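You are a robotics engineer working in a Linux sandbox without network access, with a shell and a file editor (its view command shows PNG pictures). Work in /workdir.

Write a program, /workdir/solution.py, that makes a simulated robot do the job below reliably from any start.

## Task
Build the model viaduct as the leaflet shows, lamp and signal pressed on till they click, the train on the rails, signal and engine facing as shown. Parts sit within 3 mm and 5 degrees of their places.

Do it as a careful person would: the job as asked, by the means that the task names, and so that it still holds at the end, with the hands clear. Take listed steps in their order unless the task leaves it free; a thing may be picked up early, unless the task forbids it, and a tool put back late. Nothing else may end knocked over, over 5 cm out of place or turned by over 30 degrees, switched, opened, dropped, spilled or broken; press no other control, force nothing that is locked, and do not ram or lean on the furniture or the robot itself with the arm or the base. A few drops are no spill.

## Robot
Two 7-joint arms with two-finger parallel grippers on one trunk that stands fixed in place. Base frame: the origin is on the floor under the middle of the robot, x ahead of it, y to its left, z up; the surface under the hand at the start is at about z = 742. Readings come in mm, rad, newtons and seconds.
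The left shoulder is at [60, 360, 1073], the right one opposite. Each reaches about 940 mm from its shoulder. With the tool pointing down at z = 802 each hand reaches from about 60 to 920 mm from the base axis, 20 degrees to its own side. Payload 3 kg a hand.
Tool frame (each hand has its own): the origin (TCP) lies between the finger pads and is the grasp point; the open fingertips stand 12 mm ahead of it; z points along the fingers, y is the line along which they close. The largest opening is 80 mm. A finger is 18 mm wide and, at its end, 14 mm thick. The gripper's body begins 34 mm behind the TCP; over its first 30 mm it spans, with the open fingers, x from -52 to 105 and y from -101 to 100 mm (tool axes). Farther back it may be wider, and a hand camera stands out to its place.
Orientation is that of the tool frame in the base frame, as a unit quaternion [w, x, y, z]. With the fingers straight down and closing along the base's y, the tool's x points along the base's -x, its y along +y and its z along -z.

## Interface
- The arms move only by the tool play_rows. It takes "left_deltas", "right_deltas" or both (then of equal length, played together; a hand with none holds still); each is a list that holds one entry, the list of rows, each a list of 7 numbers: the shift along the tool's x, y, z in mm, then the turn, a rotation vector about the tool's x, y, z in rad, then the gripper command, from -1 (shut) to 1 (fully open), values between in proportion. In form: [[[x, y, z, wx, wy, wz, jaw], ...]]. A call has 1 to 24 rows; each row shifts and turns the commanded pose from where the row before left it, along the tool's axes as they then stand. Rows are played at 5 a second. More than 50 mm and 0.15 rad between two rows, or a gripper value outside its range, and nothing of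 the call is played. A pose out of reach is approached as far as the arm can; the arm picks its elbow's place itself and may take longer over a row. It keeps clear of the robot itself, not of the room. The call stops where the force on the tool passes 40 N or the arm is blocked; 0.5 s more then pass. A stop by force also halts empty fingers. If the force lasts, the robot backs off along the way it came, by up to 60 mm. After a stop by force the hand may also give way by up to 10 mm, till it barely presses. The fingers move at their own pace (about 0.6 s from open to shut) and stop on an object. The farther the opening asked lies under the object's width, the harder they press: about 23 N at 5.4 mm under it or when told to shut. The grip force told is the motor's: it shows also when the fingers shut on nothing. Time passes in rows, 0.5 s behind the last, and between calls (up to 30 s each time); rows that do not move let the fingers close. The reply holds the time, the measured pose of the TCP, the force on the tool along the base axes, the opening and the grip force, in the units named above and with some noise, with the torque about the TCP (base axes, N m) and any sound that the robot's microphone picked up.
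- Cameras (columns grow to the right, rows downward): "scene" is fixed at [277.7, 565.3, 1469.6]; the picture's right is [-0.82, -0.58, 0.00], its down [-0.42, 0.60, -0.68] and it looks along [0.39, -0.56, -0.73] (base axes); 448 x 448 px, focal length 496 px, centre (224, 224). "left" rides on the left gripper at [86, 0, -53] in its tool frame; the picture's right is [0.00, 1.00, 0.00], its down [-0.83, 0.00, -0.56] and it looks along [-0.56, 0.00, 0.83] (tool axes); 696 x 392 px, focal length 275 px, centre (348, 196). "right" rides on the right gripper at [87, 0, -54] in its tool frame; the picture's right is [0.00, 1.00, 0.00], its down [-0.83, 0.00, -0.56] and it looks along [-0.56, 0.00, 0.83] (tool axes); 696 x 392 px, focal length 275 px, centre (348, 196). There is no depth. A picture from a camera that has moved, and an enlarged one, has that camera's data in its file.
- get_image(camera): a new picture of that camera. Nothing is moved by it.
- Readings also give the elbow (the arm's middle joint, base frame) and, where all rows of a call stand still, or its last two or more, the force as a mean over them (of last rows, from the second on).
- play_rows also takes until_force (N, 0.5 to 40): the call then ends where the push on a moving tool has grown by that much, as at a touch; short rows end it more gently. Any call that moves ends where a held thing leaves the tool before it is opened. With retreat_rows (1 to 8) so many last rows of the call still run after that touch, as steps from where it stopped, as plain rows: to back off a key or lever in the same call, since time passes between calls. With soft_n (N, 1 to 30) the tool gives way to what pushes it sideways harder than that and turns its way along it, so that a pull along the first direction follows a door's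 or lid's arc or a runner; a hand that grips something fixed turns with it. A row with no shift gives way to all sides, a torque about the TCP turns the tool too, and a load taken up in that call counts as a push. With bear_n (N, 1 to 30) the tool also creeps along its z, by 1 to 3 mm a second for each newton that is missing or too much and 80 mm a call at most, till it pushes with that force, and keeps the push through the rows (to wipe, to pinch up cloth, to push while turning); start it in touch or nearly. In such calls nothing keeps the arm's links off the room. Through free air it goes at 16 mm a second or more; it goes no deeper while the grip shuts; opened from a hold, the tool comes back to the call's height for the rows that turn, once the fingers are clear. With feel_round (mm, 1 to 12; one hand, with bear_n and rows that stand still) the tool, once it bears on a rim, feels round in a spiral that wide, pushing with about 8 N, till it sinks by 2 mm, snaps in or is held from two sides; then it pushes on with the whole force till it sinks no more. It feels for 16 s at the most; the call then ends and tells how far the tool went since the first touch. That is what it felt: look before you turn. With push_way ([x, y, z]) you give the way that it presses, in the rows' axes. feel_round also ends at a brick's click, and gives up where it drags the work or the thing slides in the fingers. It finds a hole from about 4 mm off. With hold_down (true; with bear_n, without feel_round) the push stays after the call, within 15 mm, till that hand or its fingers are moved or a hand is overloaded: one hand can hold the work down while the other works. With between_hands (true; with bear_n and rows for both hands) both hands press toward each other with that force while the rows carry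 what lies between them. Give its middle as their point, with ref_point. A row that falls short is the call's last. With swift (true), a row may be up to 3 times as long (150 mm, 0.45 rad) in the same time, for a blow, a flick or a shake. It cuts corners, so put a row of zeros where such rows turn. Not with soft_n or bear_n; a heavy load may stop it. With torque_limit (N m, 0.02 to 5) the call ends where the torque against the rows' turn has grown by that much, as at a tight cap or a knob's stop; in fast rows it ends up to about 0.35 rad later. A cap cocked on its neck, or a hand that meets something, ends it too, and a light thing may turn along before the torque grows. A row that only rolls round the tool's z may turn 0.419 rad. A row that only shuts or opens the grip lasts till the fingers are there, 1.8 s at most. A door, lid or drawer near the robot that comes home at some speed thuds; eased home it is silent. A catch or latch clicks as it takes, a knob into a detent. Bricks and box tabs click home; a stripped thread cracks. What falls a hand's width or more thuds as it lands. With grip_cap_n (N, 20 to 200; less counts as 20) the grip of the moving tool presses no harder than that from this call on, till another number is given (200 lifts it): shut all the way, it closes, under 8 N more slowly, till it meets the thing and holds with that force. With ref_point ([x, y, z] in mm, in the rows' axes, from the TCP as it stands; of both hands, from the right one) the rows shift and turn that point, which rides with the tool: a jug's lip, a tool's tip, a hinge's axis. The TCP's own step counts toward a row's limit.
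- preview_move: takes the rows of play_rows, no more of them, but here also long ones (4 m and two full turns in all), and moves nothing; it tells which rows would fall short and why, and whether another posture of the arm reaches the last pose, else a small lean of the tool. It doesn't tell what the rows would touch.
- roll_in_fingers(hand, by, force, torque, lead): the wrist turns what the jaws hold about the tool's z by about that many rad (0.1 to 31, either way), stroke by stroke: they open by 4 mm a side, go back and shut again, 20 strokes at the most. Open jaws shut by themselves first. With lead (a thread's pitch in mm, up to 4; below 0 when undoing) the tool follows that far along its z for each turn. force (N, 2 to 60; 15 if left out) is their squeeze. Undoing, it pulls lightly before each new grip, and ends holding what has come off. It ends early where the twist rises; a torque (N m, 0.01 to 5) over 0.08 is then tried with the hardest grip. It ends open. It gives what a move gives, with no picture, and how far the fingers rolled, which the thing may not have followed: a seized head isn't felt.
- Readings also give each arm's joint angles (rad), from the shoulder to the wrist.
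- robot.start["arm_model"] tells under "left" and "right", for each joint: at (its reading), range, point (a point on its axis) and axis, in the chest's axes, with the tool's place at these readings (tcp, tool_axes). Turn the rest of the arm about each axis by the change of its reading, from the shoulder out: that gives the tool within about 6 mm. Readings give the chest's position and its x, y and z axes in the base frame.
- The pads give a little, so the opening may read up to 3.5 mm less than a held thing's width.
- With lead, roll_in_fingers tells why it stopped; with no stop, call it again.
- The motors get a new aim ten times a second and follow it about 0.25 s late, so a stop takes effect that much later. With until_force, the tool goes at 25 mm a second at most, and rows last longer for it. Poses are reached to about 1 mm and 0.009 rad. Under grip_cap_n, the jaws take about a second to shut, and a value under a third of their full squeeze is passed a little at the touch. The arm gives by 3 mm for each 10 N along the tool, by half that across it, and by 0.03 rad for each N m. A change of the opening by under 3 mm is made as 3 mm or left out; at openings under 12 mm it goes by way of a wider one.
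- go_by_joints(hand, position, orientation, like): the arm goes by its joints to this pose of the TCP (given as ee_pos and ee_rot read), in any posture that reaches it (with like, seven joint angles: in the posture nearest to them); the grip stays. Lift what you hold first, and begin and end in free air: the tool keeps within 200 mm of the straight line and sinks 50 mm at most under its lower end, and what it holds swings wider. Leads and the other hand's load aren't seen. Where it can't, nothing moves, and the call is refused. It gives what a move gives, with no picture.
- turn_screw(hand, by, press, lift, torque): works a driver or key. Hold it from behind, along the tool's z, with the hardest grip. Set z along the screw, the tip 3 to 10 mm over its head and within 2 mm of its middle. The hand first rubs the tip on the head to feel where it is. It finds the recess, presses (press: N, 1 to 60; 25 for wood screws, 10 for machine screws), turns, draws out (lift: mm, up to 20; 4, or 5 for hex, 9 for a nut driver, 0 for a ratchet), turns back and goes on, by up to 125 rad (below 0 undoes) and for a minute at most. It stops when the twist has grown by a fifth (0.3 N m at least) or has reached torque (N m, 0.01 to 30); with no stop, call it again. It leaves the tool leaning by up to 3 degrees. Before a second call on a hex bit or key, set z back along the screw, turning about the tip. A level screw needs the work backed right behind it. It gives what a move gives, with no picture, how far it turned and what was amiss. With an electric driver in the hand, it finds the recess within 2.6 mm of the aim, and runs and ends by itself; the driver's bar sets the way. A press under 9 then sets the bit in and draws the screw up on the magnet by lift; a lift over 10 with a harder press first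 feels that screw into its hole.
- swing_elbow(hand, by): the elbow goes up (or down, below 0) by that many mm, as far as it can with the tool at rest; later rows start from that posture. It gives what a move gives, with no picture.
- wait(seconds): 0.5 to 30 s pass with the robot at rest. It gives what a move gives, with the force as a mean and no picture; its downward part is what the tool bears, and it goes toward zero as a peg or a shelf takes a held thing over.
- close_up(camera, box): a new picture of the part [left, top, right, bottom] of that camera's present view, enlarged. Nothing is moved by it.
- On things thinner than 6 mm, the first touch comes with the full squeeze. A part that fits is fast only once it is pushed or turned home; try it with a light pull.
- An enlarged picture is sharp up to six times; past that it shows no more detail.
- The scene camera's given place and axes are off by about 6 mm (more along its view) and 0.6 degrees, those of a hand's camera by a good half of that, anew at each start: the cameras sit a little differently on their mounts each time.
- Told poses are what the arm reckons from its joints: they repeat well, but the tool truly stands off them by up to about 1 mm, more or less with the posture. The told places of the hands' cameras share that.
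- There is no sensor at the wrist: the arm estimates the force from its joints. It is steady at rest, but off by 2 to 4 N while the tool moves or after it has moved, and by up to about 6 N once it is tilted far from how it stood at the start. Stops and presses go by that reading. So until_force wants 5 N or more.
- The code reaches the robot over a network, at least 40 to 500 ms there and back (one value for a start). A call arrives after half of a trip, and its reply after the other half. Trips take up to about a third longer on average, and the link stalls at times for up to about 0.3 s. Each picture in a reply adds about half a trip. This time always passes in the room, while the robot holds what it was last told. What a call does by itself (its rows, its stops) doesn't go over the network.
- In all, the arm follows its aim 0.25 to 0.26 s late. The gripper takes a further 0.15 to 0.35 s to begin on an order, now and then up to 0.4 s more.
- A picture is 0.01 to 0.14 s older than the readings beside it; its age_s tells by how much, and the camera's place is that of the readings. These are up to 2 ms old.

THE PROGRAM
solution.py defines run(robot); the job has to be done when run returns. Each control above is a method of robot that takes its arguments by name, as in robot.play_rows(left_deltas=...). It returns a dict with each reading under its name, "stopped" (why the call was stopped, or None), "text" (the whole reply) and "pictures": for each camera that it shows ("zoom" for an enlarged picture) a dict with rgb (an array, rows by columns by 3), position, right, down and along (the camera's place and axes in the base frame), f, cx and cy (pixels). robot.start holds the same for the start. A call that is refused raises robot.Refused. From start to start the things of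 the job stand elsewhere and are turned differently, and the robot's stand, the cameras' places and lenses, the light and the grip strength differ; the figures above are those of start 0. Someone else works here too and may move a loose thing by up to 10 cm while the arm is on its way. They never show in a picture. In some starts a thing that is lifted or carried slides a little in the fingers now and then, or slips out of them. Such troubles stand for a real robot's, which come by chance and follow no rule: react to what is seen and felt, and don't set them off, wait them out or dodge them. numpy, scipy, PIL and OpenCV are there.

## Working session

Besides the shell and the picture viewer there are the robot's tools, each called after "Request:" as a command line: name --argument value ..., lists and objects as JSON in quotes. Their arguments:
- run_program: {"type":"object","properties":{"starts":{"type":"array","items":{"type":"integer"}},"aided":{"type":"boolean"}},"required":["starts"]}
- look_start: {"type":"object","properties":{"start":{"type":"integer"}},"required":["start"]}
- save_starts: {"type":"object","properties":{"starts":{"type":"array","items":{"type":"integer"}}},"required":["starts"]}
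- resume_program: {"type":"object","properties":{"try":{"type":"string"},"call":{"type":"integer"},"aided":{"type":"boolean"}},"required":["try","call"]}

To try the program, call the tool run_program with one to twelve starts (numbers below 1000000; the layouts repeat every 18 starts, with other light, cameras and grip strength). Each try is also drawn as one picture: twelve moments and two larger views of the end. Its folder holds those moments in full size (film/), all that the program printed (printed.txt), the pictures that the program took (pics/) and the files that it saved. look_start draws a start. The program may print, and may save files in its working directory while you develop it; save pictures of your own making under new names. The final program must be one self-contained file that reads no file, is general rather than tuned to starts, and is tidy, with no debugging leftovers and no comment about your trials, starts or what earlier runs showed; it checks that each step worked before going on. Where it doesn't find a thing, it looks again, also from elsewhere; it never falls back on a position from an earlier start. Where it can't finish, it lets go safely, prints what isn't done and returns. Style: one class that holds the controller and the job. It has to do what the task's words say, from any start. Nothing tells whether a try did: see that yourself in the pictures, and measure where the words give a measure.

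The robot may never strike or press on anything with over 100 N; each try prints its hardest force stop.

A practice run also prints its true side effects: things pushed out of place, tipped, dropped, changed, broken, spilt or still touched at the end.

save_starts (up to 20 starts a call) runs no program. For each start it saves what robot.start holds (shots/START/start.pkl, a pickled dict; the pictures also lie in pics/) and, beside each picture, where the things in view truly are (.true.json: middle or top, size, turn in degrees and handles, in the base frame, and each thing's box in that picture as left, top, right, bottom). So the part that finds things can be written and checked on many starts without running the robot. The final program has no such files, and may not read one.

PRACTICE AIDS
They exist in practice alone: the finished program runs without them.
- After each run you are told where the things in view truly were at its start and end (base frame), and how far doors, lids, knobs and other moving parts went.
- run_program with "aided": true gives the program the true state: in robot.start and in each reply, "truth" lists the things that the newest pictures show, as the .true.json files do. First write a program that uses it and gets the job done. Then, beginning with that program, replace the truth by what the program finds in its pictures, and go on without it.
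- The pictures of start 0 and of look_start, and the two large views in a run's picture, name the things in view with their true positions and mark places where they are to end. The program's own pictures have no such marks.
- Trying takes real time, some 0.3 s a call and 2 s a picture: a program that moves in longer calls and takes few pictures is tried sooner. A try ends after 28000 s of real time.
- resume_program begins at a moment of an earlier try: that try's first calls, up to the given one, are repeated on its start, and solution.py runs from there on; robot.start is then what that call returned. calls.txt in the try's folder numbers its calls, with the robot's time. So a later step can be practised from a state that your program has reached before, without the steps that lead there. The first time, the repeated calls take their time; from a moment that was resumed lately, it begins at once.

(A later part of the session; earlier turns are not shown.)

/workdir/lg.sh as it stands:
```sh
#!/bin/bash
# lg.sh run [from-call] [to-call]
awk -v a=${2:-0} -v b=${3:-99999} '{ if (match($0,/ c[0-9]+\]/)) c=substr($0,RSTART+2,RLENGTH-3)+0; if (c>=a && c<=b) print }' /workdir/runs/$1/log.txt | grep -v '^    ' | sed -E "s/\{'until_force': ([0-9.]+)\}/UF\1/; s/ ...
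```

View /workdir/runs/019_start34/film.png

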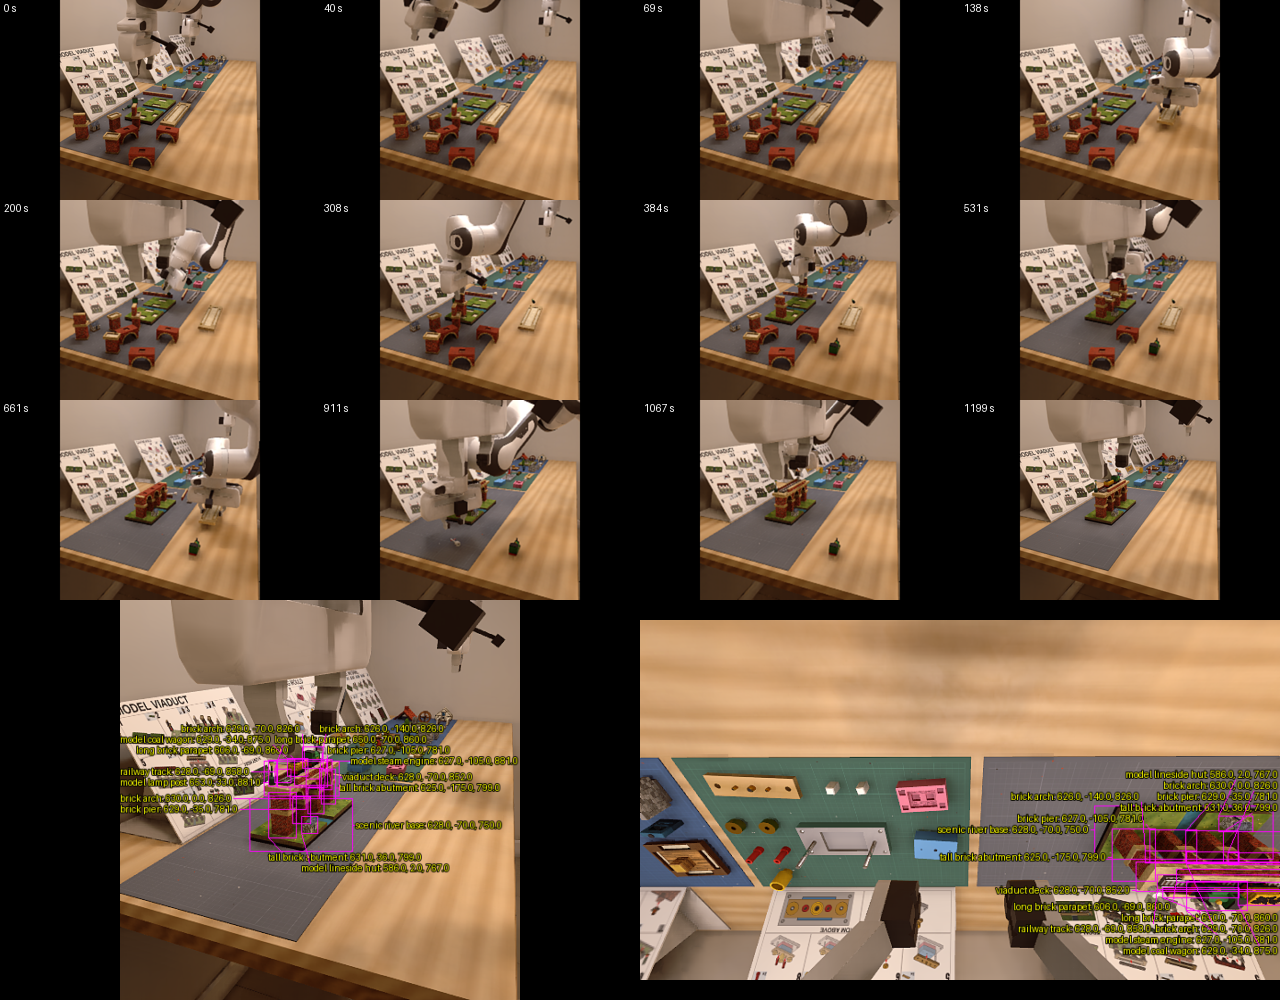

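```bash
cd /workdir; W=190 ./lg.sh 019_start30 99 120; sed -n '105,114p' runs/019_start30/calls.txt | cut -c1-420; W=190 ./lg.sh 019_start30 149 157
```

```text
[c99] play r 24 t=253 [446.4 -52.4 998.6] err [0.7 0.7 0.8] 0.25 F [-0.2, 0.3, 2.1] gap 52.90 
[c100] play r 24 t=259 [502.7 300.9 827.3] err [2.2 0.7 1.4] 0.39 F [-0.2, -1.3, 1.9] gap 52.90 
[c101] play r 1 t=260 [501.5 300.2 812.6] err [ 1. -0. 0.9] 0.28 F [-1.5, -1.5, 1.5] gap 52.90 
[c102] loose v29 abutment 0.60 <561.5,305.9,755.3 yaw-2.8 tilt90.8> d [-0.2 0.3 0.7] [-0.5 -0.6 0.1]
[c103] play r 4 UF10 t=262 [500.1 300.8 797. ] err [-0.1 -0.3 -0.3] 0.49 F [0.1, -0.1, 1.9] gap 52.90 
[c104] play r 10 UF7 t=264 [500.5 301.3 762.2] err [ 0.3 0.3 -0.1] 0.49 F [-1.0, -0.8, 2.0] gap 52.90 
[c105] play r 1 t=266 [500.1 301.8 762. ] err [-0.1 0.8 -0.3] 0.23 F [0.5, -2.0, 1.0] gap 43.90 
[c106] play r 5 t=268 [499.8 301.5 786.6] err [-0.4 0.2 -0.6] 0.26 F [-0.5, -0.3, -1.5] gap 43.90 
[c107] play r 24 t=273 [ 500.7 301.4 1009. ] err [ 0.7 -0. 1.6] 0.10 F [-1.1, -2.4, 0.3] gap 43.90 
[c108] play r 3 t=274 [ 500. 301.2 1030.5] err [-0. -0.2 0.5] 0.19 F [0.8, -2.0, -1.1] gap 43.90 
[c112] MISHAP the arm cannot be straightened
[c113] play r 5 t=276 [ 500.7 301.2 1048.7] err [ 0.7 -0.1 -6.5] 0.20 F [1.0, -4.3, -1.9] gap 43.90 right hand out of reach, approached as far as the arm can: row 4 (row 4: the arm would mee
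[c114] play r 1 t=278 [ 500.7 301.2 1048.7] err [ 0.4 -0.1 -0.9] 0.20 F [1.0, -4.2, -1.9] gap 43.90 
[c118] MISHAP the arm cannot be straightened
[c119] play r 5 t=280 [ 500.7 301.2 1048.7] err [ 0.2 -0. -25.5] 0.20 F [0.9, -4.2, -1.9] gap 43.90 right hand out of reach, approached as far as the arm can: row 2 (row 2: the arm would mee
[c120] play r 1 t=282 [ 500.7 301.2 1048.7] err [ 0.1 -0. -0.9] 0.20 F [0.9, -4.4, -1.9] gap 43.90 
105 266.0 s play_rows
106 267.6 s play_rows
107 273.1 s play_rows
108 274.3 s play_rows
109 276.4 s play_rows
110 278.4 s play_rows
111 280.0 s play_rows
112 282.0 s play_rows
113 283.7 s play_rows
114 285.8 s play_rows
[c149] play r 5 t=298 [ 500.7 301.2 1048.7] err [ 0. -0. -25.5] 0.20 F [0.9, -4.4, -1.8] gap 43.90 right hand out of reach, approached as far as the arm can: row 2 (row 2: the arm would meet
[c150] play r 1 t=300 [ 500.7 301.2 1048.8] err [ 0. -0. -0.8] 0.20 F [0.9, -4.4, -1.7] gap 43.90 
[c154] straighten right None
[c155] play r 24 t=312 [ 538.9 -147.5 824.4] err [-0.6 -1.1 -0.3] 0.46 F [-0.3, 2.5, -4.6] gap 43.90 
[c156] play r 9 t=314 [510.5 -89.9 846.4] err [-0.1 0.1 -0. ] 0.26 F [-0.9, 1.8, -2.4] gap 43.90 
[c157] play r 24 UF6 t=319 [510.9 -90.5 802.7] err [ 0.3 -0.5 0. ] 0.26 F [0.8, 1.6, -2.4] gap 43.90 STOP18
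```

```bash
cd /workdir; for s in 30 33 34 27 28 23; do echo == $s; W=150 ./lg.sh 019_start$s | grep -E '\] built ' | sed -E 's/<.*> //; s/\] built//' | tr '\n' ';'; echo; done
```

```text
== 30
[c81 v26 abutment 0.85 d [ 0.6 -0.4 -0.1] [ 0. -0.6 -0.1];[c183 v36 abutment 0.85 d [ 0.1 -0.3 0.1] [-0.1 0.8 0.2];[c202 v40 pier 0.90 d [-0.3 -0.6 -0. ] [-0.9 -0.2 0.3];[c220 v44 pier 0.92 d [ 0.2 -0.7 -0.4] [-0.9 -0.1 -0.2];[c238 v48 hut 0.90 d [ 0.3 0.3 -0.2] [-0.4 -1.1 -0.4];[c256 v52 arch 0.99 d [-0.5 -0.4 0.4] [-0. 0.3 -0.4];[c273 v56 arch 0.98 d [-0. -0.4 -0.3] [ 0.1 -0.1 0.2];[c291 v60 arch 0.99 d [-0. -0.3 -0.5] [-0.2 0.2 -0.1];[c308 v64 deck 0.90 d [-0.6 -0.2 -0.2] [-0.1 -0. -0.1];[c327 v68 track 0.88 d [ 0.2 -0.3 -0.7] [-0.1 0.2 -0.2];[c345 v72 parapet 0.88 d [ 0.2 -0.3 -2.5] [0.6 0.9 0.1];[c370 v79 parapet 0.80 d [-0.3 0.1 -1.9] [ 0.5 -0.6 -0. ];[c424 v87 lamp 0.94 d [ 1.2 1.7 -3.2] [-0.8 0.6 -0.1];[c481 v102 signal 0.89 d [-0.3 0.4 0.3] [-0.5 -0.9 -0.2];[c499 v106 wagon 0.93 d [ 0.7 -0. 1. ] [-0.5 -0.6 -0.2];[c516 v110 engine 0.77 d [-0.5 0.2 -0.6] [-0.6 -0.4 0.1];
== 33
[c83 v26 abutment 0.73 d [-0.2 -0.4 0.2] [ 0.1 -0.9 -0.7];[c104 v30 abutment 0.78 d [0.4 0. 0.2] [-0.4 -0.7 0.1];[c121 v34 pier 0.96 d [-0.3 -0. 0.4] [ 0.9 -0. 0.2];[c140 v38 pier 0.94 d [ 0.2 -0.4 0.3] [-1. -0.1 -0.4];[c178 v45 hut 0.89 d [1. 0.4 0.3] [ 0.3 -2. -0.4];[c198 v49 arch 0.96 d [-0. 0.3 0. ] [-0.5 -0.1 0.1];[c218 v53 arch 0.83 d [-0.1 -0.6 -0.4] [ 0.2 -0. -0.2];[c252 v59 arch 0.86 d [ 0.3 -0.9 -0.4] [-0.4 0.2 -0.1];[c269 v63 deck 0.56 d [-0.9 -1.3 -0.3] [-0. 0. 0.3];[c287 v67 track 0.90 d [ 0.3 -0.1 -0.7] [-0.1 0.6 0. ];[c308 v72 parapet 0.89 d [ 0.2 0.4 -2.9] [ 0.8 1. -0.1];[c337 v80 parapet 0.74 d [-0.1 0.3 -1.7] [ 0.5 0.2 -0.1];[c401 v92 lamp 0.97 d [-0.5 1.1 -0.8] [-1.1 -0.9 1.5];[c450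 v102 signal 0.91 d [-0.2 -0.1 0.8] [-0.2 -0.5 1.2];[c468 v106 wagon 0.85 d [-0.1 -0.9 1.3] [-0.1 -0.4 0.6];[c487 v110 engine 0.75 d [0.1 0. 0. ] [-0.3 -0.3 -0.2];
== 34
[c113 v30 abutment 0.88 d [-0.1 -0.4 -0.2] [-0. -0.6 -0.4];[c148 v36 abutment 0.90 d [0.4 0.5 0.5] [-0.1 0.6 -0.2];[c166 v40 pier 0.94 d [-0. 0.1 0.2] [-1. 0. -0.1];[c183 v44 pier 1.03 d [0.3 0.1 0.6] [ 0.3 0.2 -0.1];[c203 v48 hut 0.96 d [0.9 0.2 1.3] [-0.1 0.3 0.4];[c223 v52 arch 0.96 d [0.2 0.3 0.3] [-0.1 -0.1 -0.4];[c243 v56 arch 0.93 d [ 0.1 -0.3 0.2] [ 0.4 -0.4 -0.2];[c266 v60 arch 0.93 d [ 0.3 0.2 -0.3] [ 0. -0.3 -0.2];[c284 v64 deck 0.69 d [-0.1 -0.1 0.2] [ 0.1 -0.1 0.2];[c303 v68 track 0.89 d [-0.4 0.2 -0.7] [-0. -0.2 -0. ];[c320 v72 parapet 0.87 d [ 0.4 -0.1 -2.5] [0.7 0.1 0.1];[c344 v79 parapet 0.81 d [ 0.4 -0.2 -1.1] [ 0. -0.7 -0.1];[c376 v85 lamp 0.99 d [-0.5 0.7 -0.9] [-0.5 -0.7 0.2];[c460 v98 signal 0.90 d [-0.3 0. 0.1] [-0.4 -0.2 3.8];[c479 v102 wagon 0.80 d [-0.2 -0.2 1.6] [ 0.3 -0.2 0.4];[c496 v106 engine 0.73 d [ 0. 0.3 -0.4] [-0.2 0.2 0.2];
== 27
[c95 v27 abutment 0.88 d [0.2 0.2 0.4] [ 0.2 0.5 -0.3];[c115 v31 abutment 0.93 d [0.2 0. 0.4] [0. 0.1 0.1];[c134 v35 pier 0.95 d [-0.1 -0.4 0.1] [-0.7 -0. 0.1];[c151 v39 pier 0.95 d [ 0. -0.8 0. ] [-1. 0.1 0.4];[c169 v43 hut 0.78 d [-0.3 -0.5 -2. ] [ 0.8 -1. -0. ];[c190 v47 arch 0.90 d [-0.1 0.3 -0.2] [-0.2 0.1 -0.1];[c208 v51 arch 0.91 d [-0.7 -0.1 0.2] [0.5 0.8 0.4];[c229 v55 arch 0.95 d [ 0.1 -0.8 -0.4] [-0.5 -0.8 -0. ];[c246 v59 deck 0.73 d [-0.5 0.5 0.3] [-0.1 0.1 0.5];[c265 v63 track 0.88 d [ 0.3 0.2 -0.9] [-0.1 0.2 -0.1];[c283 v67 parapet 0.98 d [ 0.2 -0.2 -1.3] [ 0.3 0.2 -0. ];[c301 v71 parapet 0.83 d [ 0. 0.6 -3. ] [ 0.9 -0.1 -0. ];[c341 v80 lamp 0.96 d [ 0.1 1.7 -1.5] [-1.3 -0. -4.4];[c387 v88 signal 0.84 d [ 0.1 1.3 -1.7] [-0.4 0.1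 -0.2];[c406 v92 wagon 0.86 d [-0.2 0.1 1.8] [-0.7 -1. -0.4];[c422 v96 engine 0.69 d [ 0.2 1.4 -0.8] [-0.2 0.8 0.5];
== 28
[c102 v34 abutment 0.84 d [ 0.5 -0.2 1.3] [-0.3 0.1 0. ];[c119 v38 abutment 0.78 d [ 0.2 -0.1 -0.6] [ 0. -0.3 -0.2];[c152 v44 pier 0.95 d [0.5 0.6 0.1] [ 0.7 -0.2 -0. ];[c186 v50 pier 0.95 d [ 0.5 0.8 -0.3] [1.2 0.1 0.1];[c224 v56 hut 0.75 d [ 0.2 1.2 -1. ] [ 1. -0.7 -0.7];[c243 v60 arch 0.96 d [ 0.3 0.5 -0.1] [ 0.1 -0.1 0. ];[c260 v64 arch 0.95 d [-0.3 0.3 -0.2] [-0.1 -0.1 0.1];[c280 v68 arch 0.90 d [ 0.1 -0.2 0.4] [-0.6 -0.1 -0.4];[c301 v72 deck 0.91 d [-0.5 -0.3 0.6] [-0.1 -0. 0.6];[c326 v79 track 0.92 d [ 0.1 -0.1 -0.6] [-0. 0.2 0.1];[c347 v84 parapet 0.85 d [-0.1 0.6 -1.6] [ 0.1 -0. 0.1];[c365 v88 parapet 0.87 d [ 0.2 0.3 -2.5] [ 0.5 0. -0.1];[c416 v96 lamp 0.97 d [-0.7 0.4 -0.8] [-0.2 -0.7 -0.6];[c450 v102 signal 0.97 d [-0. 1.1 -0.2] [-1.3 -0. 1. ];[c469 v106 wagon 0.90 d [-0.2 -0.8 1.3] [-0.3 -0.5 -0.1];[c486 v110 engine 0.77 d [-0.2 -1. -0.8] [0.3 0. 0. ];
== 23
[c96 v28 abutment 0.89 d [0.2 0.3 0.2] [ 0.1 0.4 -0.1];[c117 v32 abutment 0.90 d [ 0.2 -0.2 0. ] [-0.1 0.4 -0. ];[c136 v36 pier 0.94 d [ 0.3 -0.5 0.1] [-0.8 0.1 0.1];[c153 v40 pier 0.89 d [0. 0.7 0.3] [ 0.1 -0.2 -0. ];[c171 v44 hut 0.90 d [-0.6 -0.1 -0.4] [-0.4 0.5 0.9];[c194 v49 arch 0.90 d [-0.1 0. -0.1] [-0.5 -0.5 -0.2];[c216 v53 arch 0.96 d [ 0.2 0.2 -0. ] [ 0.4 -0. 0. ];[c237 v57 arch 0.79 d [ 0.1 0.9 -0.4] [ 0.6 0.1 -0.4];[c260 v62 deck 0.73 d [-1.1 2.8 -0.1] [ 0.2 -0.2 0. ];[c333 v84 track 0.92 d [-0.3 0. -0.4] [0.2 0.3 0. ];[c353 v88 parapet 0.75 d [ 0.3 -1.9 -0.9] [ 0.6 -0.9 0.2];[c400 v100 parapet 0.72 d [-0.6 -0.2 -2.2] [ 0.3 -0.6 0. ];[c464 v112 lamp 0.95 d [ 0.3 0.8 -0.7] [-0.3 -0.3 2.8];[c504 v119 signal 0.94 d [-0.3 0.7 1.4] [ 0.6 -0.7 -0.1];[c525 v123 wagon 0.82 d [0.3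 0.3 1.9] [ 0.3 -0.5 -0.3];[c543 v127 engine 0.82 d [-0.3 -0. -0.4] [-0.7 -1. 0. ];
```

```bash
cd /workdir; export W=175; ./lg.sh 019_start33 338 352 | cut -c1-170; echo; ./lg.sh 019_start33 402 430 | grep -v 'play . 24'; echo; ./lg.sh 019_start34 377 400
```

```text
[c338] play r 12 t=707 [ 704.5 -346.2 806.7] err [ 1.3 -0.1 0.2] 0.26 F [-1.9, -1.2, 1.6] gap 17.30 
[c339] loose v81 lamp 0.97 <700.0,-376.9,750.3 yaw-97.2 tilt94.2> d [ 0.4 -0.4 -0.1] [0.3 0.1 0.7]
[c340] play r 4 UF10 t=708 [ 704.2 -346.4 791.5] err [0.5 0.2 0. ] 0.75 F [-1.6, 0.2, 3.0] gap 17.30 
[c341] play r 9 UF7 t=711 [ 704.1 -346.7 756.5] err [ 0.5 -0.1 0. ] 0.75 F [-2.0, -0.5, 2.1] gap 17.30 
[c342] play r 1 t=712 [ 704.1 -346.8 756.5] err [ 0.5 -0.2 0. ] 0.75 F [-2.0, -0.5, 2.1] gap 0.00 
[c342] MISHAP the fingers missed the lamp
[c343] play r 1 t=714 [ 704.1 -346.8 756.6] err [ 0.3 -0.1 0.1] 0.75 F [-2.0, -0.5, 2.1] gap 10.10 
[c344] play r 7 t=716 [ 704. -346.8 801.5] err [-0. -0.1 -0. ] 0.75 F [-1.1, -1.2, 0.3] gap 10.10 
[c345] play r 13 t=719 [ 643.2 -346.9 1006. ] err [0.5 0.4 0.4] 0.45 F [-0.2, -2.4, 0.2] gap 10.10 
[c347] play r 14 t=722 [ 705. -360.8 1012. ] err [ 0.4 0.7 -0.3] 0.57 F [-1.7, 1.3, 2.4] gap 10.10 
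[c349] play r 14 t=726 [ 709.8 -346.9 1012.5] err [ 0.4 -0.6 -0.1] 0.66 F [-0.5, 1.2, 1.1] gap 10.10 
[c350] site v82 asm 0.86 <693.3,-63.4,742.8 yaw-89.9 tilt0.7> d [ 0.3 -0.3 0.5] [0. 0.3 0. ]
[c350] review lamp False 0.02 <695.8,-380.7,750.3 yaw-98.4 tilt94.3> 5.74
[c350] review signal False 0.54 <375.5,-201.9,748.3 yaw81.2 tilt95.4> 1.58
[c350] review wagon False 0.55 <731.7,-291.9,743.9 yaw-26.1 tilt1.2> 1.06
[c350] review engine False 0.60 <808.8,-353.0,742.1 yaw58.5 tilt0.9> 0.70
[c350] found lamp 0.87 <648.0,-421.3,750.4 yaw-138.7 tilt93.6>
[c350] state 419
[c350] PLAN lamp right cost 28.46 w 4.60 lean 4 4 from <648.0,-421.3,750.4 yaw-138.7 tilt93.6> to <471.7,-23.3,748.0 yaw-108.7 tilt93.6>
[c351] play r 1 t=732 [ 709.7 -346.6 1012.5] err [ 0.1 -0.1 -0.1] 0.51 F [-0.9, 0.3, 0.8] gap 16.90 
[c352] play r 20 t=737 [ 671.5 -401.1 805.9] err [ 1. -0.4 -1. ] 0.21 F [-1.5, -0.1, 3.4] gap 16.90 

[c402] play l 1 t=849 [ 380. 479.9 1060. ] err [0. 0.1 0. ] 0.11 F [0.5, 0.3, -0.4] gap 38.90 
[c403] play r 21 t=854 [ 382.2 -481. 1061.9] err [ 2.2 -1. 1.9] 0.43 F [-1.6, -1.2, 1.0] gap 16.90 
[c405] play l 18 t=864 [ 414.1 -207.5 804.2] err [-0.7 0.5 -1.3] 0.24 F [0.9, 0.3, -1.8] gap 38.90 
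[c406] loose v93 signal 0.95 <375.9,-203.2,749.1 yaw82.1 tilt96.5> d [ 0.5 -0.8 0.3] [-0.1 1.1 0.9]
[c407] play l 4 UF10 t=865 [ 415.1 -207.9 789.5] err [-0.4 0.6 -1.1] 0.29 F [-0.8, -1.8, 0.5] gap 38.90 
[c408] play l 9 UF7 t=868 [ 414.8 -208.3 755.1] err [-0.7 0.3 -0.5] 0.21 F [-1.0, 0.7, 2.8] gap 39.20 
[c409] play l 1 t=869 [ 415.3 -208.2 755.1] err [-0.2 0.4 -0.5] 0.14 F [-0.2, 0.6, 3.2] gap 2.90 
[c410] play l 5 t=870 [ 414.8 -208.4 779.2] err [-0.6 0. -1.2] 0.33 F [-1.1, -0.9, -0.8] gap 2.90 
[c411] play l 21 t=875 [475.6 -10.5 804.2] err [ 0.4 -0. 0.4] 0.40 F [-1.5, 0.2, -0.1] gap 2.90 
[c412] load v94 signal 0.35 <475.3,-0.3,765.3 yaw179.3 tilt1.5> d [ 0.2 -0.3 -0.5] [ 0.8 1.1 -0.5]
[c413] play l 4 UF10 t=877 [475. -9.9 788.2] err [ 0.1 0.1 -0.1] 0.54 F [0.2, -0.9, 1.4] gap 2.90 
[c414] play l 13 UF5 t=880 [475. -10.2 779.9] err [ 0.1 -0.2 0. ] 0.30 F [-0.1, 0.1, 2.7] gap 2.90 STOP9
[c415] play l 1 t=881 [474.9 -10.2 779.8] err [ 0. -0.2 -0.1] 0.30 F [-0.2, 0.1, 2.1] gap 62.60 
[c416] play l 7 t=883 [474.4 -9.2 824.6] err [ 0.4 0.9 -0.3] 0.30 F [-0.5, -1.3, 0.4] gap 62.60 
[c416] state 419
[c416] PLAN signal right cost 2.23 w 4.60 lean 15 14 from <475.3,-0.0,740.0 yaw179.7 tilt0.2> to slot
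[c417] play l 20 t=888 [ 381.4 480.7 1059.9] err [ 1.4 0.7 -0.1] 0.43 F [-1.1, -1.4, 0.3] gap 62.60 
[c418] play l 1 t=889 [ 381.3 480.2 1060. ] err [ 0.7 -0.1 0. ] 0.41 F [-1.0, -1.2, 0.4] gap 62.60 
[c419] straighten left None
[c420] play r 18 t=895 [474.2 -2. 817.2] err [-2.1 -1.7 -3.5] 0.58 F [-2.0, -0.6, 2.5] gap 16.90 
[c421] loose v95 signal 0.05 <478.7,4.3,740.1 yaw172.5 tilt0.5> d [3.2 3.7 0.1] [ 0.3 -0.1 -7.3]
[c421] MISHAP the signal is not where it was
[c422] play r 7 t=897 [474.2 -1.9 862.4] err [-0.9 -0.7 -0.7] 0.58 F [-2.6, -0.4, -0.2] gap 16.90 
[c422] state 419
[c423] play r 6 t=899 [ 417.5 -0.4 1005.9] err [-0.2 0.2 0.3] 0.48 F [0.8, 1.2, -0.4] gap 16.90 
[c425] play r 5 t=901 [ 418.2 0. 1029.7] err [ 0.6 0.5 -0.3] 0.60 F [-0.3, -0.4, 0.8] gap 16.90 
[c426] straighten right None
[c427] play r 14 t=907 [ 479.2 -14.3 1012. ] err [-0.4 0.6 -0.3] 0.09 F [-1.7, -1.8, 1.5] gap 16.90 
[c429] play r 14 t=910 [ 484.2 -0.1 1013.2] err [-0.2 -0.5 0.6] 0.38 F [0.5, 0.5, 2.8] gap 16.90 
[c430] site v96 asm 0.85 <692.8,-63.3,740.7 yaw-89.8 tilt1.0> d [ 0. 0.1 -0.1] [-0.1 0.1 -0. ]
[c430] review hut True 0.50 <649.3,6.7,752.0 yaw-90.0 tilt0.7> 0.61
[c430] found signal 0.47 <504.7,3.0,741.7 yaw178.2 tilt0.4>
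[c430] state 419
[c430] PLAN signal right cost 2.27 w 4.60 lean 15 15 from <504.7,3.0,741.7 yaw178.2 tilt0.4> to slot

[c377] play r 1 t=859 [653.4 30.8 930. ] err [-0.5 -0.1 -1. ] 0.29 F [-2.4, -2.1, -2.0] gap 38.60 
[c378] play r 16 t=863 [ 637.6 -325.2 807.2] err [-1.5 0.3 -0.5] 0.59 F [-3.5, -0.6, 0.1] gap 38.60 
[c379] loose v86 signal 0.98 <600.3,-329.0,751.5 yaw97.2 tilt96.6> d [0.7 1.5 0.4] [-0.5 0.6 0.3]
[c380] play r 4 UF10 t=865 [ 638.8 -323.3 792.4] err [-1.1 0.3 -0.6] 0.35 F [-2.0, 0.2, 1.8] gap 38.60 
[c381] play r 9 UF7 t=867 [ 638.3 -324.2 757.2] err [-1.6 -0.3 -0.8] 0.35 F [-2.1, 0.0, 0.7] gap 38.60 
[c382] play r 1 t=868 [ 638.3 -324.3 757.2] err [-1.6 -0.4 -0.8] 0.35 F [-2.2, -0.1, 0.7] gap 2.70 
[c383] play r 5 t=870 [ 638.7 -323.7 782.5] err [-0.5 0.4 -0.2] 0.35 F [-1.3, -1.4, -3.1] gap 2.70 
[c384] play r 24 t=876 [ 440.9 -141.9 796.9] err [1.3 1.7 0.8] 0.42 F [0.4, -3.0, 1.8] gap 2.70 
[c385] play r 10 t=879 [432.2 10. 802.7] err [ 1.5 -0.1 0.3] 0.44 F [1.3, 0.4, 0.2] gap 2.70 
[c386] load v87 signal 0.89 <431.4,54.1,785.6 yaw-0.5 tilt80.7> d [-0. 25.9 -2.6] [80.5 -1.2 -0. ]
[c387] play r 13 UF10 t=881 [433.4 14.9 807. ] err [2.2 5. 6.9] 2.70 F [4.8, -0.8, 1.0] gap 2.70 STOP7: the arm was blocked (forearm on somethi the right forearm leant on some
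[c387] MISHAP the hand met something
[c388] play r 5 t=882 [434.2 16.5 831.3] err [3. 6.6 6.2] 2.75 F [4.4, -1.3, -0.9] gap 2.70 the right forearm leant on something, up to 36 N | hardest press of base, trunk or 
[c389] play r 22 t=888 [ 432.3 17.8 1030.6] err [-1. 2.2 0.6] 0.59 F [4.3, -0.1, -1.2] gap 2.70 hardest press of base, trunk or arm so far: 35 N
[c390] straighten right None
[c390] MISHAP there is no clear way for the hand
[c391] play r 5 t=892 [ 540.1 -249.4 1065.5] err [-0.1 0.5 0.5] 0.11 F [-2.6, -0.8, 0.0] gap 2.70 hardest press of base, trunk or arm so far: 35 N
[c392] play r 24 t=900 [470.4 43.8 770.8] err [ 0.2 -0.8 -0.7] 0.39 F [-1.6, -2.4, 0.0] gap 2.90 hardest press of base, trunk or arm so far: 35 N
[c393] play r 16 t=904 [569.4 204.4 800.8] err [ 0.2 -0. -0. ] 0.39 F [-2.7, -2.3, -1.8] gap 2.90 hardest press of base, trunk or arm so far: 35 N
[c394] play r 18 UF6 t=908 [569.6 204.3 770.2] err [ 0.3 -0.1 -0. ] 0.39 F [-3.5, -1.5, -0.5] gap 2.90 STOP13, trunk or arm so far: 35 N
[c395] play r 1 t=909 [569.5 204.3 770.2] err [ 0.2 -0.1 -0. ] 0.39 F [-3.6, -1.5, -0.9] gap 38.90 hardest press of base, trunk or arm so far: 35 N
[c396] play r 7 t=911 [569.2 204.4 815.8] err [-0.2 0. 0.6] 0.39 F [-1.8, -2.6, -2.5] gap 38.90 hardest press of base, trunk or arm so far: 35 N
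[c396] state 439
[c397] play r 24 t=916 [ 392.8 -434. 1048.1] err [ 0.1 -0.1 0.6] 0.16 F [-3.1, -0.4, 0.1] gap 38.90 hardest press of base, trunk or arm so far: 35 N
[c398] play r 2 t=917 [ 380.4 -480.4 1060.6] err [ 0.4 -0.4 0.6] 0.20 F [-2.1, -1.3, -0.9] gap 38.90 hardest press of base, trunk or arm so far: 35 N
[c399] play l 10 t=921 [ 495.5 184.6 1005.1] err [-1.4 0.4 -0.3] 0.19 F [-1.9, 1.2, 0.0] gap 66.80 hardest press of base, trunk or arm so far: 35 N
```

```bash
cd /workdir; export W=175; ./lg.sh 019_start34 440 461 | grep -v 'play . 24'; for s in 30 33 27 28 23; do ./lg.sh 019_start$s | grep -E '(load|loose|built) v[0-9]+ signal' | tail -4; done
```

```text
[c440] play r 18 t=1034 [424.4 0.5 821. ] err [-0.2 0.5 0.3] 0.27 F [-3.0, -2.8, 0.3] gap 17.10 hardest press of base, trunk or arm so far: 35 N
[c441] loose v95 signal 0.84 <423.2,-1.3,740.5 yaw179.2 tilt0.4> d [-0.2 -1.6 0.5] [-0.2 0.2 -0.5]
[c442] play r 4 UF10 t=1036 [424.2 -0.7 806.6] err [-0.2 0.6 0.4] 0.30 F [-3.1, 0.5, -0.5] gap 17.10 hardest press of base, trunk or arm so far: 35 N
[c443] play r 10 UF7 t=1038 [424.4 -0.6 772.3] err [-0. 0.7 1.1] 0.28 F [-2.4, -1.5, 0.1] gap 17.10 hardest press of base, trunk or arm so far: 35 N
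[c444] play r 1 t=1039 [424.4 -0.6 772.3] err [-0. 0.7 1.1] 0.28 F [-2.4, -1.5, 0.1] gap 4.10 hardest press of base, trunk or arm so far: 35 N
[c445] play r 5 t=1041 [425.2 -0.7 796.6] err [ 0.8 0.3 -0.1] 0.18 F [-3.4, -0.5, -1.3] gap 4.10 hardest press of base, trunk or arm so far: 35 N
[c447] play r 4 t=1048 [ 591. -170.8 919.7] err [-0. 0.1 0.7] 0.17 F [-1.1, -1.3, 0.9] gap 4.10 hardest press of base, trunk or arm so far: 35 N
[c448] load v96 signal 0.40 <591.2,-171.4,887.8 yaw-95.1 tilt1.1> d [ 0.7 -0.3 0. ] [ 0.3 -1.2 -3.3]
[c448] site v96 asm 0.72 <627.6,-70.1,742.2 yaw-91.9 tilt0.3> d [0. 0.3 0.3] [ 0.3 0.1 -0. ]
[c449] play r 14 t=1052 [ 591.2 -170.4 1030.4] err [0.2 0.4 0.4] 0.23 F [-0.1, -1.4, -0.2] gap 4.10 hardest press of base, trunk or arm so far: 35 N
[c450] straighten right None
[c452] play r 5 UF10 t=1062 [ 645.7 -174.1 900.8] err [ 0.2 -1. 0.1] 0.11 F [-1.3, -1.3, -0.3] gap 4.10 hardest press of base, trunk or arm so far: 35 N
[c453] load v97 signal 0.41 <645.2,-175.2,868.8 yaw-93.2 tilt0.5> d [-0. 0.1 0. ] [-0.3 -0.6 -1.2]
[c453] site v97 asm 0.69 <628.5,-70.0,742.4 yaw-91.9 tilt0.4> d [0.2 0.3 0.6] [ 0.4 -0.3 -0.1]
[c453] miss [0.9 1.1 0.3]
[c454] play r 1 UF10 t=1064 [ 646.3 -173.9 899. ] err [ 0. -1.4 -0.4] 0.51 F [-2.0, -0.3, 1.3] gap 4.10 hardest press of base, trunk or arm so far: 35 N
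[c455] play r 15 UF6 t=1067 [ 646.8 -173. 889.5] err [ 0.5 -0.5 0. ] 0.51 F [0.2, -2.0, 1.1] gap 4.10 STOP15, trunk or arm so far: 35 N
[c455] press 7 1.61
[c456] play r 10 UF25 t=1070 [ 647.5 -173. 888.1] err [ 1.2 -0.5 7.2] 0.62 F [-1.0, -2.3, 14.6] gap 4.10 heard: snap | hardest press of base, trunk or arm so far: 35 N
[c457] play r 4 t=1071 [ 646.4 -173.1 888.3] err [ 0.1 -0.6 0.7] 0.63 F [0.5, -0.5, 3.8] gap 4.10 hardest press of base, trunk or arm so far: 35 N
[c457] pressed True 0.41
[c458] play r 1 t=1072 [ 646. -173.4 887.8] err [-0.3 -0.7 -0.1] 0.15 F [0.2, -1.7, -0.6] gap 16.90 hardest press of base, trunk or arm so far: 35 N
[c459] play r 7 t=1075 [ 647.1 -172.9 932.4] err [-0.2 0. -0.4] 0.26 F [-1.5, -1.2, -0.2] gap 16.90 hardest press of base, trunk or arm so far: 35 N
[c460] site v98 asm 0.71 <627.6,-70.4,742.7 yaw-91.8 tilt0.2> d [-0. -0.1 0.3] [ 0. 0.1 -0. ]
[c460] built v98 signal 0.90 <646.1,-174.0,856.9 yaw-88.1 tilt0.5> d [-0.3 0. 0.1] [-0.4 -0.2 3.8]
[c460] state 439
[c460] PLAN wagon right cost 0.19 w 23.90 lean 1 0 from <701.1,-402.6,743.0 yaw106.6 tilt0.9> to slot
[c461] play r 1 t=1076 [ 647.1 -172.9 932.2] err [-0.1 0. -0.5] 0.26 F [-1.5, -1.2, -0.3] gap 33.00 hardest press of base, trunk or arm so far: 35 N
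[c465] loose v99 signal 0.86 <506.8,-0.8,740.5 yaw-0.4 tilt0.5> d [-1. -0.5 0.4] [-0. -0.4 -0.3]
[c471] load v100 signal 0.84 <702.1,-100.6,886.5 yaw-88.7 tilt0.7> d [-0.3 -1.4 0.3] [-0.7 0. 0.3]
[c474] load v101 signal 0.76 <758.9,-97.8,868.4 yaw-89.5 tilt0.5> d [ 0. -0.1 0.1] [ 0.1 -0.1 -0.3]
[c481] built v102 signal 0.89 <759.5,-97.9,856.7 yaw-89.3 tilt0.6> d [-0.3 0.4 0.3] [-0.5 -0.9 -0.2]
[c433] loose v99 signal 0.94 <504.9,2.8,741.7 yaw178.6 tilt0.1> d [ 0.1 -0.2 0.1] [-0.1 -0.3 0.5]
[c440] load v100 signal 0.88 <661.6,-166.8,885.5 yaw-90.3 tilt1.2> d [-0.4 -0.5 0.1] [ 0.1 0. -0.5]
[c443] load v101 signal 0.82 <716.7,-166.6,867.6 yaw-89.7 tilt1.2> d [-0. -0. 0.] [-0. -0. 0.1]
[c450] built v102 signal 0.91 <715.9,-166.6,857.3 yaw-88.7 tilt0.2> d [-0.2 -0.1 0.8] [-0.2 -0.5 1.2]
[c371] loose v85 signal 0.78 <504.7,-1.3,740.5 yaw-0.6 tilt0.3> d [-1.1 -1.3 0.4] [-0.2 -0.7 -0.5]
[c377] load v86 signal 0.77 <708.6,-171.0,885.9 yaw-89.1 tilt1.3> d [ 0.6 -0.1 0. ] [-1.1 0.1 0.7]
[c380] load v87 signal 0.76 <762.1,-168.9,867.1 yaw-90.5 tilt0.4> d [ 0. -0. 0.] [-0.1 -0.2 -0.6]
[c387] built v88 signal 0.84 <762.9,-168.7,855.4 yaw-90.2 tilt0.3> d [ 0.1 1.3 -1.7] [-0.4 0.1 -0.2]
[c434] loose v99 signal 0.91 <506.3,-0.8,740.5 yaw-0.9 tilt0.7> d [-1.3 -1.2 0.6] [ 0.4 0.5 -0.8]
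[c440] load v100 signal 0.90 <724.1,53.6,886.1 yaw82.8 tilt1.0> d [-0.2 -0.2 -0.1] [-0.3 0.1 -0.3]
[c443] load v101 signal 0.93 <778.1,45.8,869.2 yaw83.5 tilt0.5> d [-0. -0.1 -0. ] [ 0.2 -0. 0.2]
[c450] built v102 signal 0.97 <778.3,47.1,856.0 yaw84.2 tilt1.0> d [-0. 1.1 -0.2] [-1.3 -0. 1. ]
[c488] loose v116 signal 0.92 <426.8,0.6,740.7 yaw0.5 tilt0.3> d [-0.5 0.2 0.2] [ 0. -0.1 -0.2]
[c494] load v117 signal 0.71 <610.6,-117.4,888.4 yaw-89.4 tilt0.2> d [ 0.8 -0. 0. ] [0.1 0. 0.1]
[c497] load v118 signal 0.78 <665.8,-117.0,869.8 yaw-90.0 tilt0.2> d [0. 0.1 0. ] [ 0.1 -0.1 -0.1]
[c504] built v119 signal 0.94 <666.2,-118.8,856.3 yaw-90.0 tilt0.9> d [-0.3 0.7 1.4] [ 0.6 -0.7 -0.1]
```

```bash
cd /workdir; cat zoomfit.py; python zoomfit.py 019_start34 86 87 95 96 97 98
```

```text
from dev import *
# zoomfit.py run n[:p] ...  enlarged overlay of the fitted (or :p prior) pose
K=make_kit(); R=load_rec(sys.argv[1]); ims={}
for a in sys.argv[2:]:
    n=int(a.split(':')[0]); v=rec_view(R,n); r=[r for r in R if r.get('n')==n and r['what']!='view' and r['name']!='asm'][0]
    k=K[r['name']]; T=r['prior'] if ':p' in a else r['frame']
    px=project(v,apply(T,k.corners))[0].clip(0,(696,392)); lo,hi=px.min(0)-15,px.max(0)+15; s=440/(hi-lo).max(); c=(lo+hi)/2
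    M=np.array([[s,0,220-s*c[0]],[0,s,220-s*c[1]]]); img=cv2.warpAffine(v.rgb,M,(440,440),flags=cv2.INTER_CUBIC)
    img=(255*(img/255)**.7).astype(np.uint8)
    t=trace_edges(v,k,T,[],1,.3); P=apply(T,k.edges.points[t.index]);H=k.edges.half[t.index]@T[:3,:3].T*.5
    if ':r' not in a:
      for p,q in zip(project(v,P-H)[0]@M[:,:2].T+M[:,2],project(v,P+H)[0]@M[:,:2].T+M[:,2]): cv2.line(img,tuple(np.rint(p*16).astype(int)),tuple(np.rint(q*16).astype(int)),(0,255,255),1,cv2.LINE_AA,4)
    ims[a]=img
sheet(ims,list(ims),min(3,len(ims)),'v/fit.png')
```

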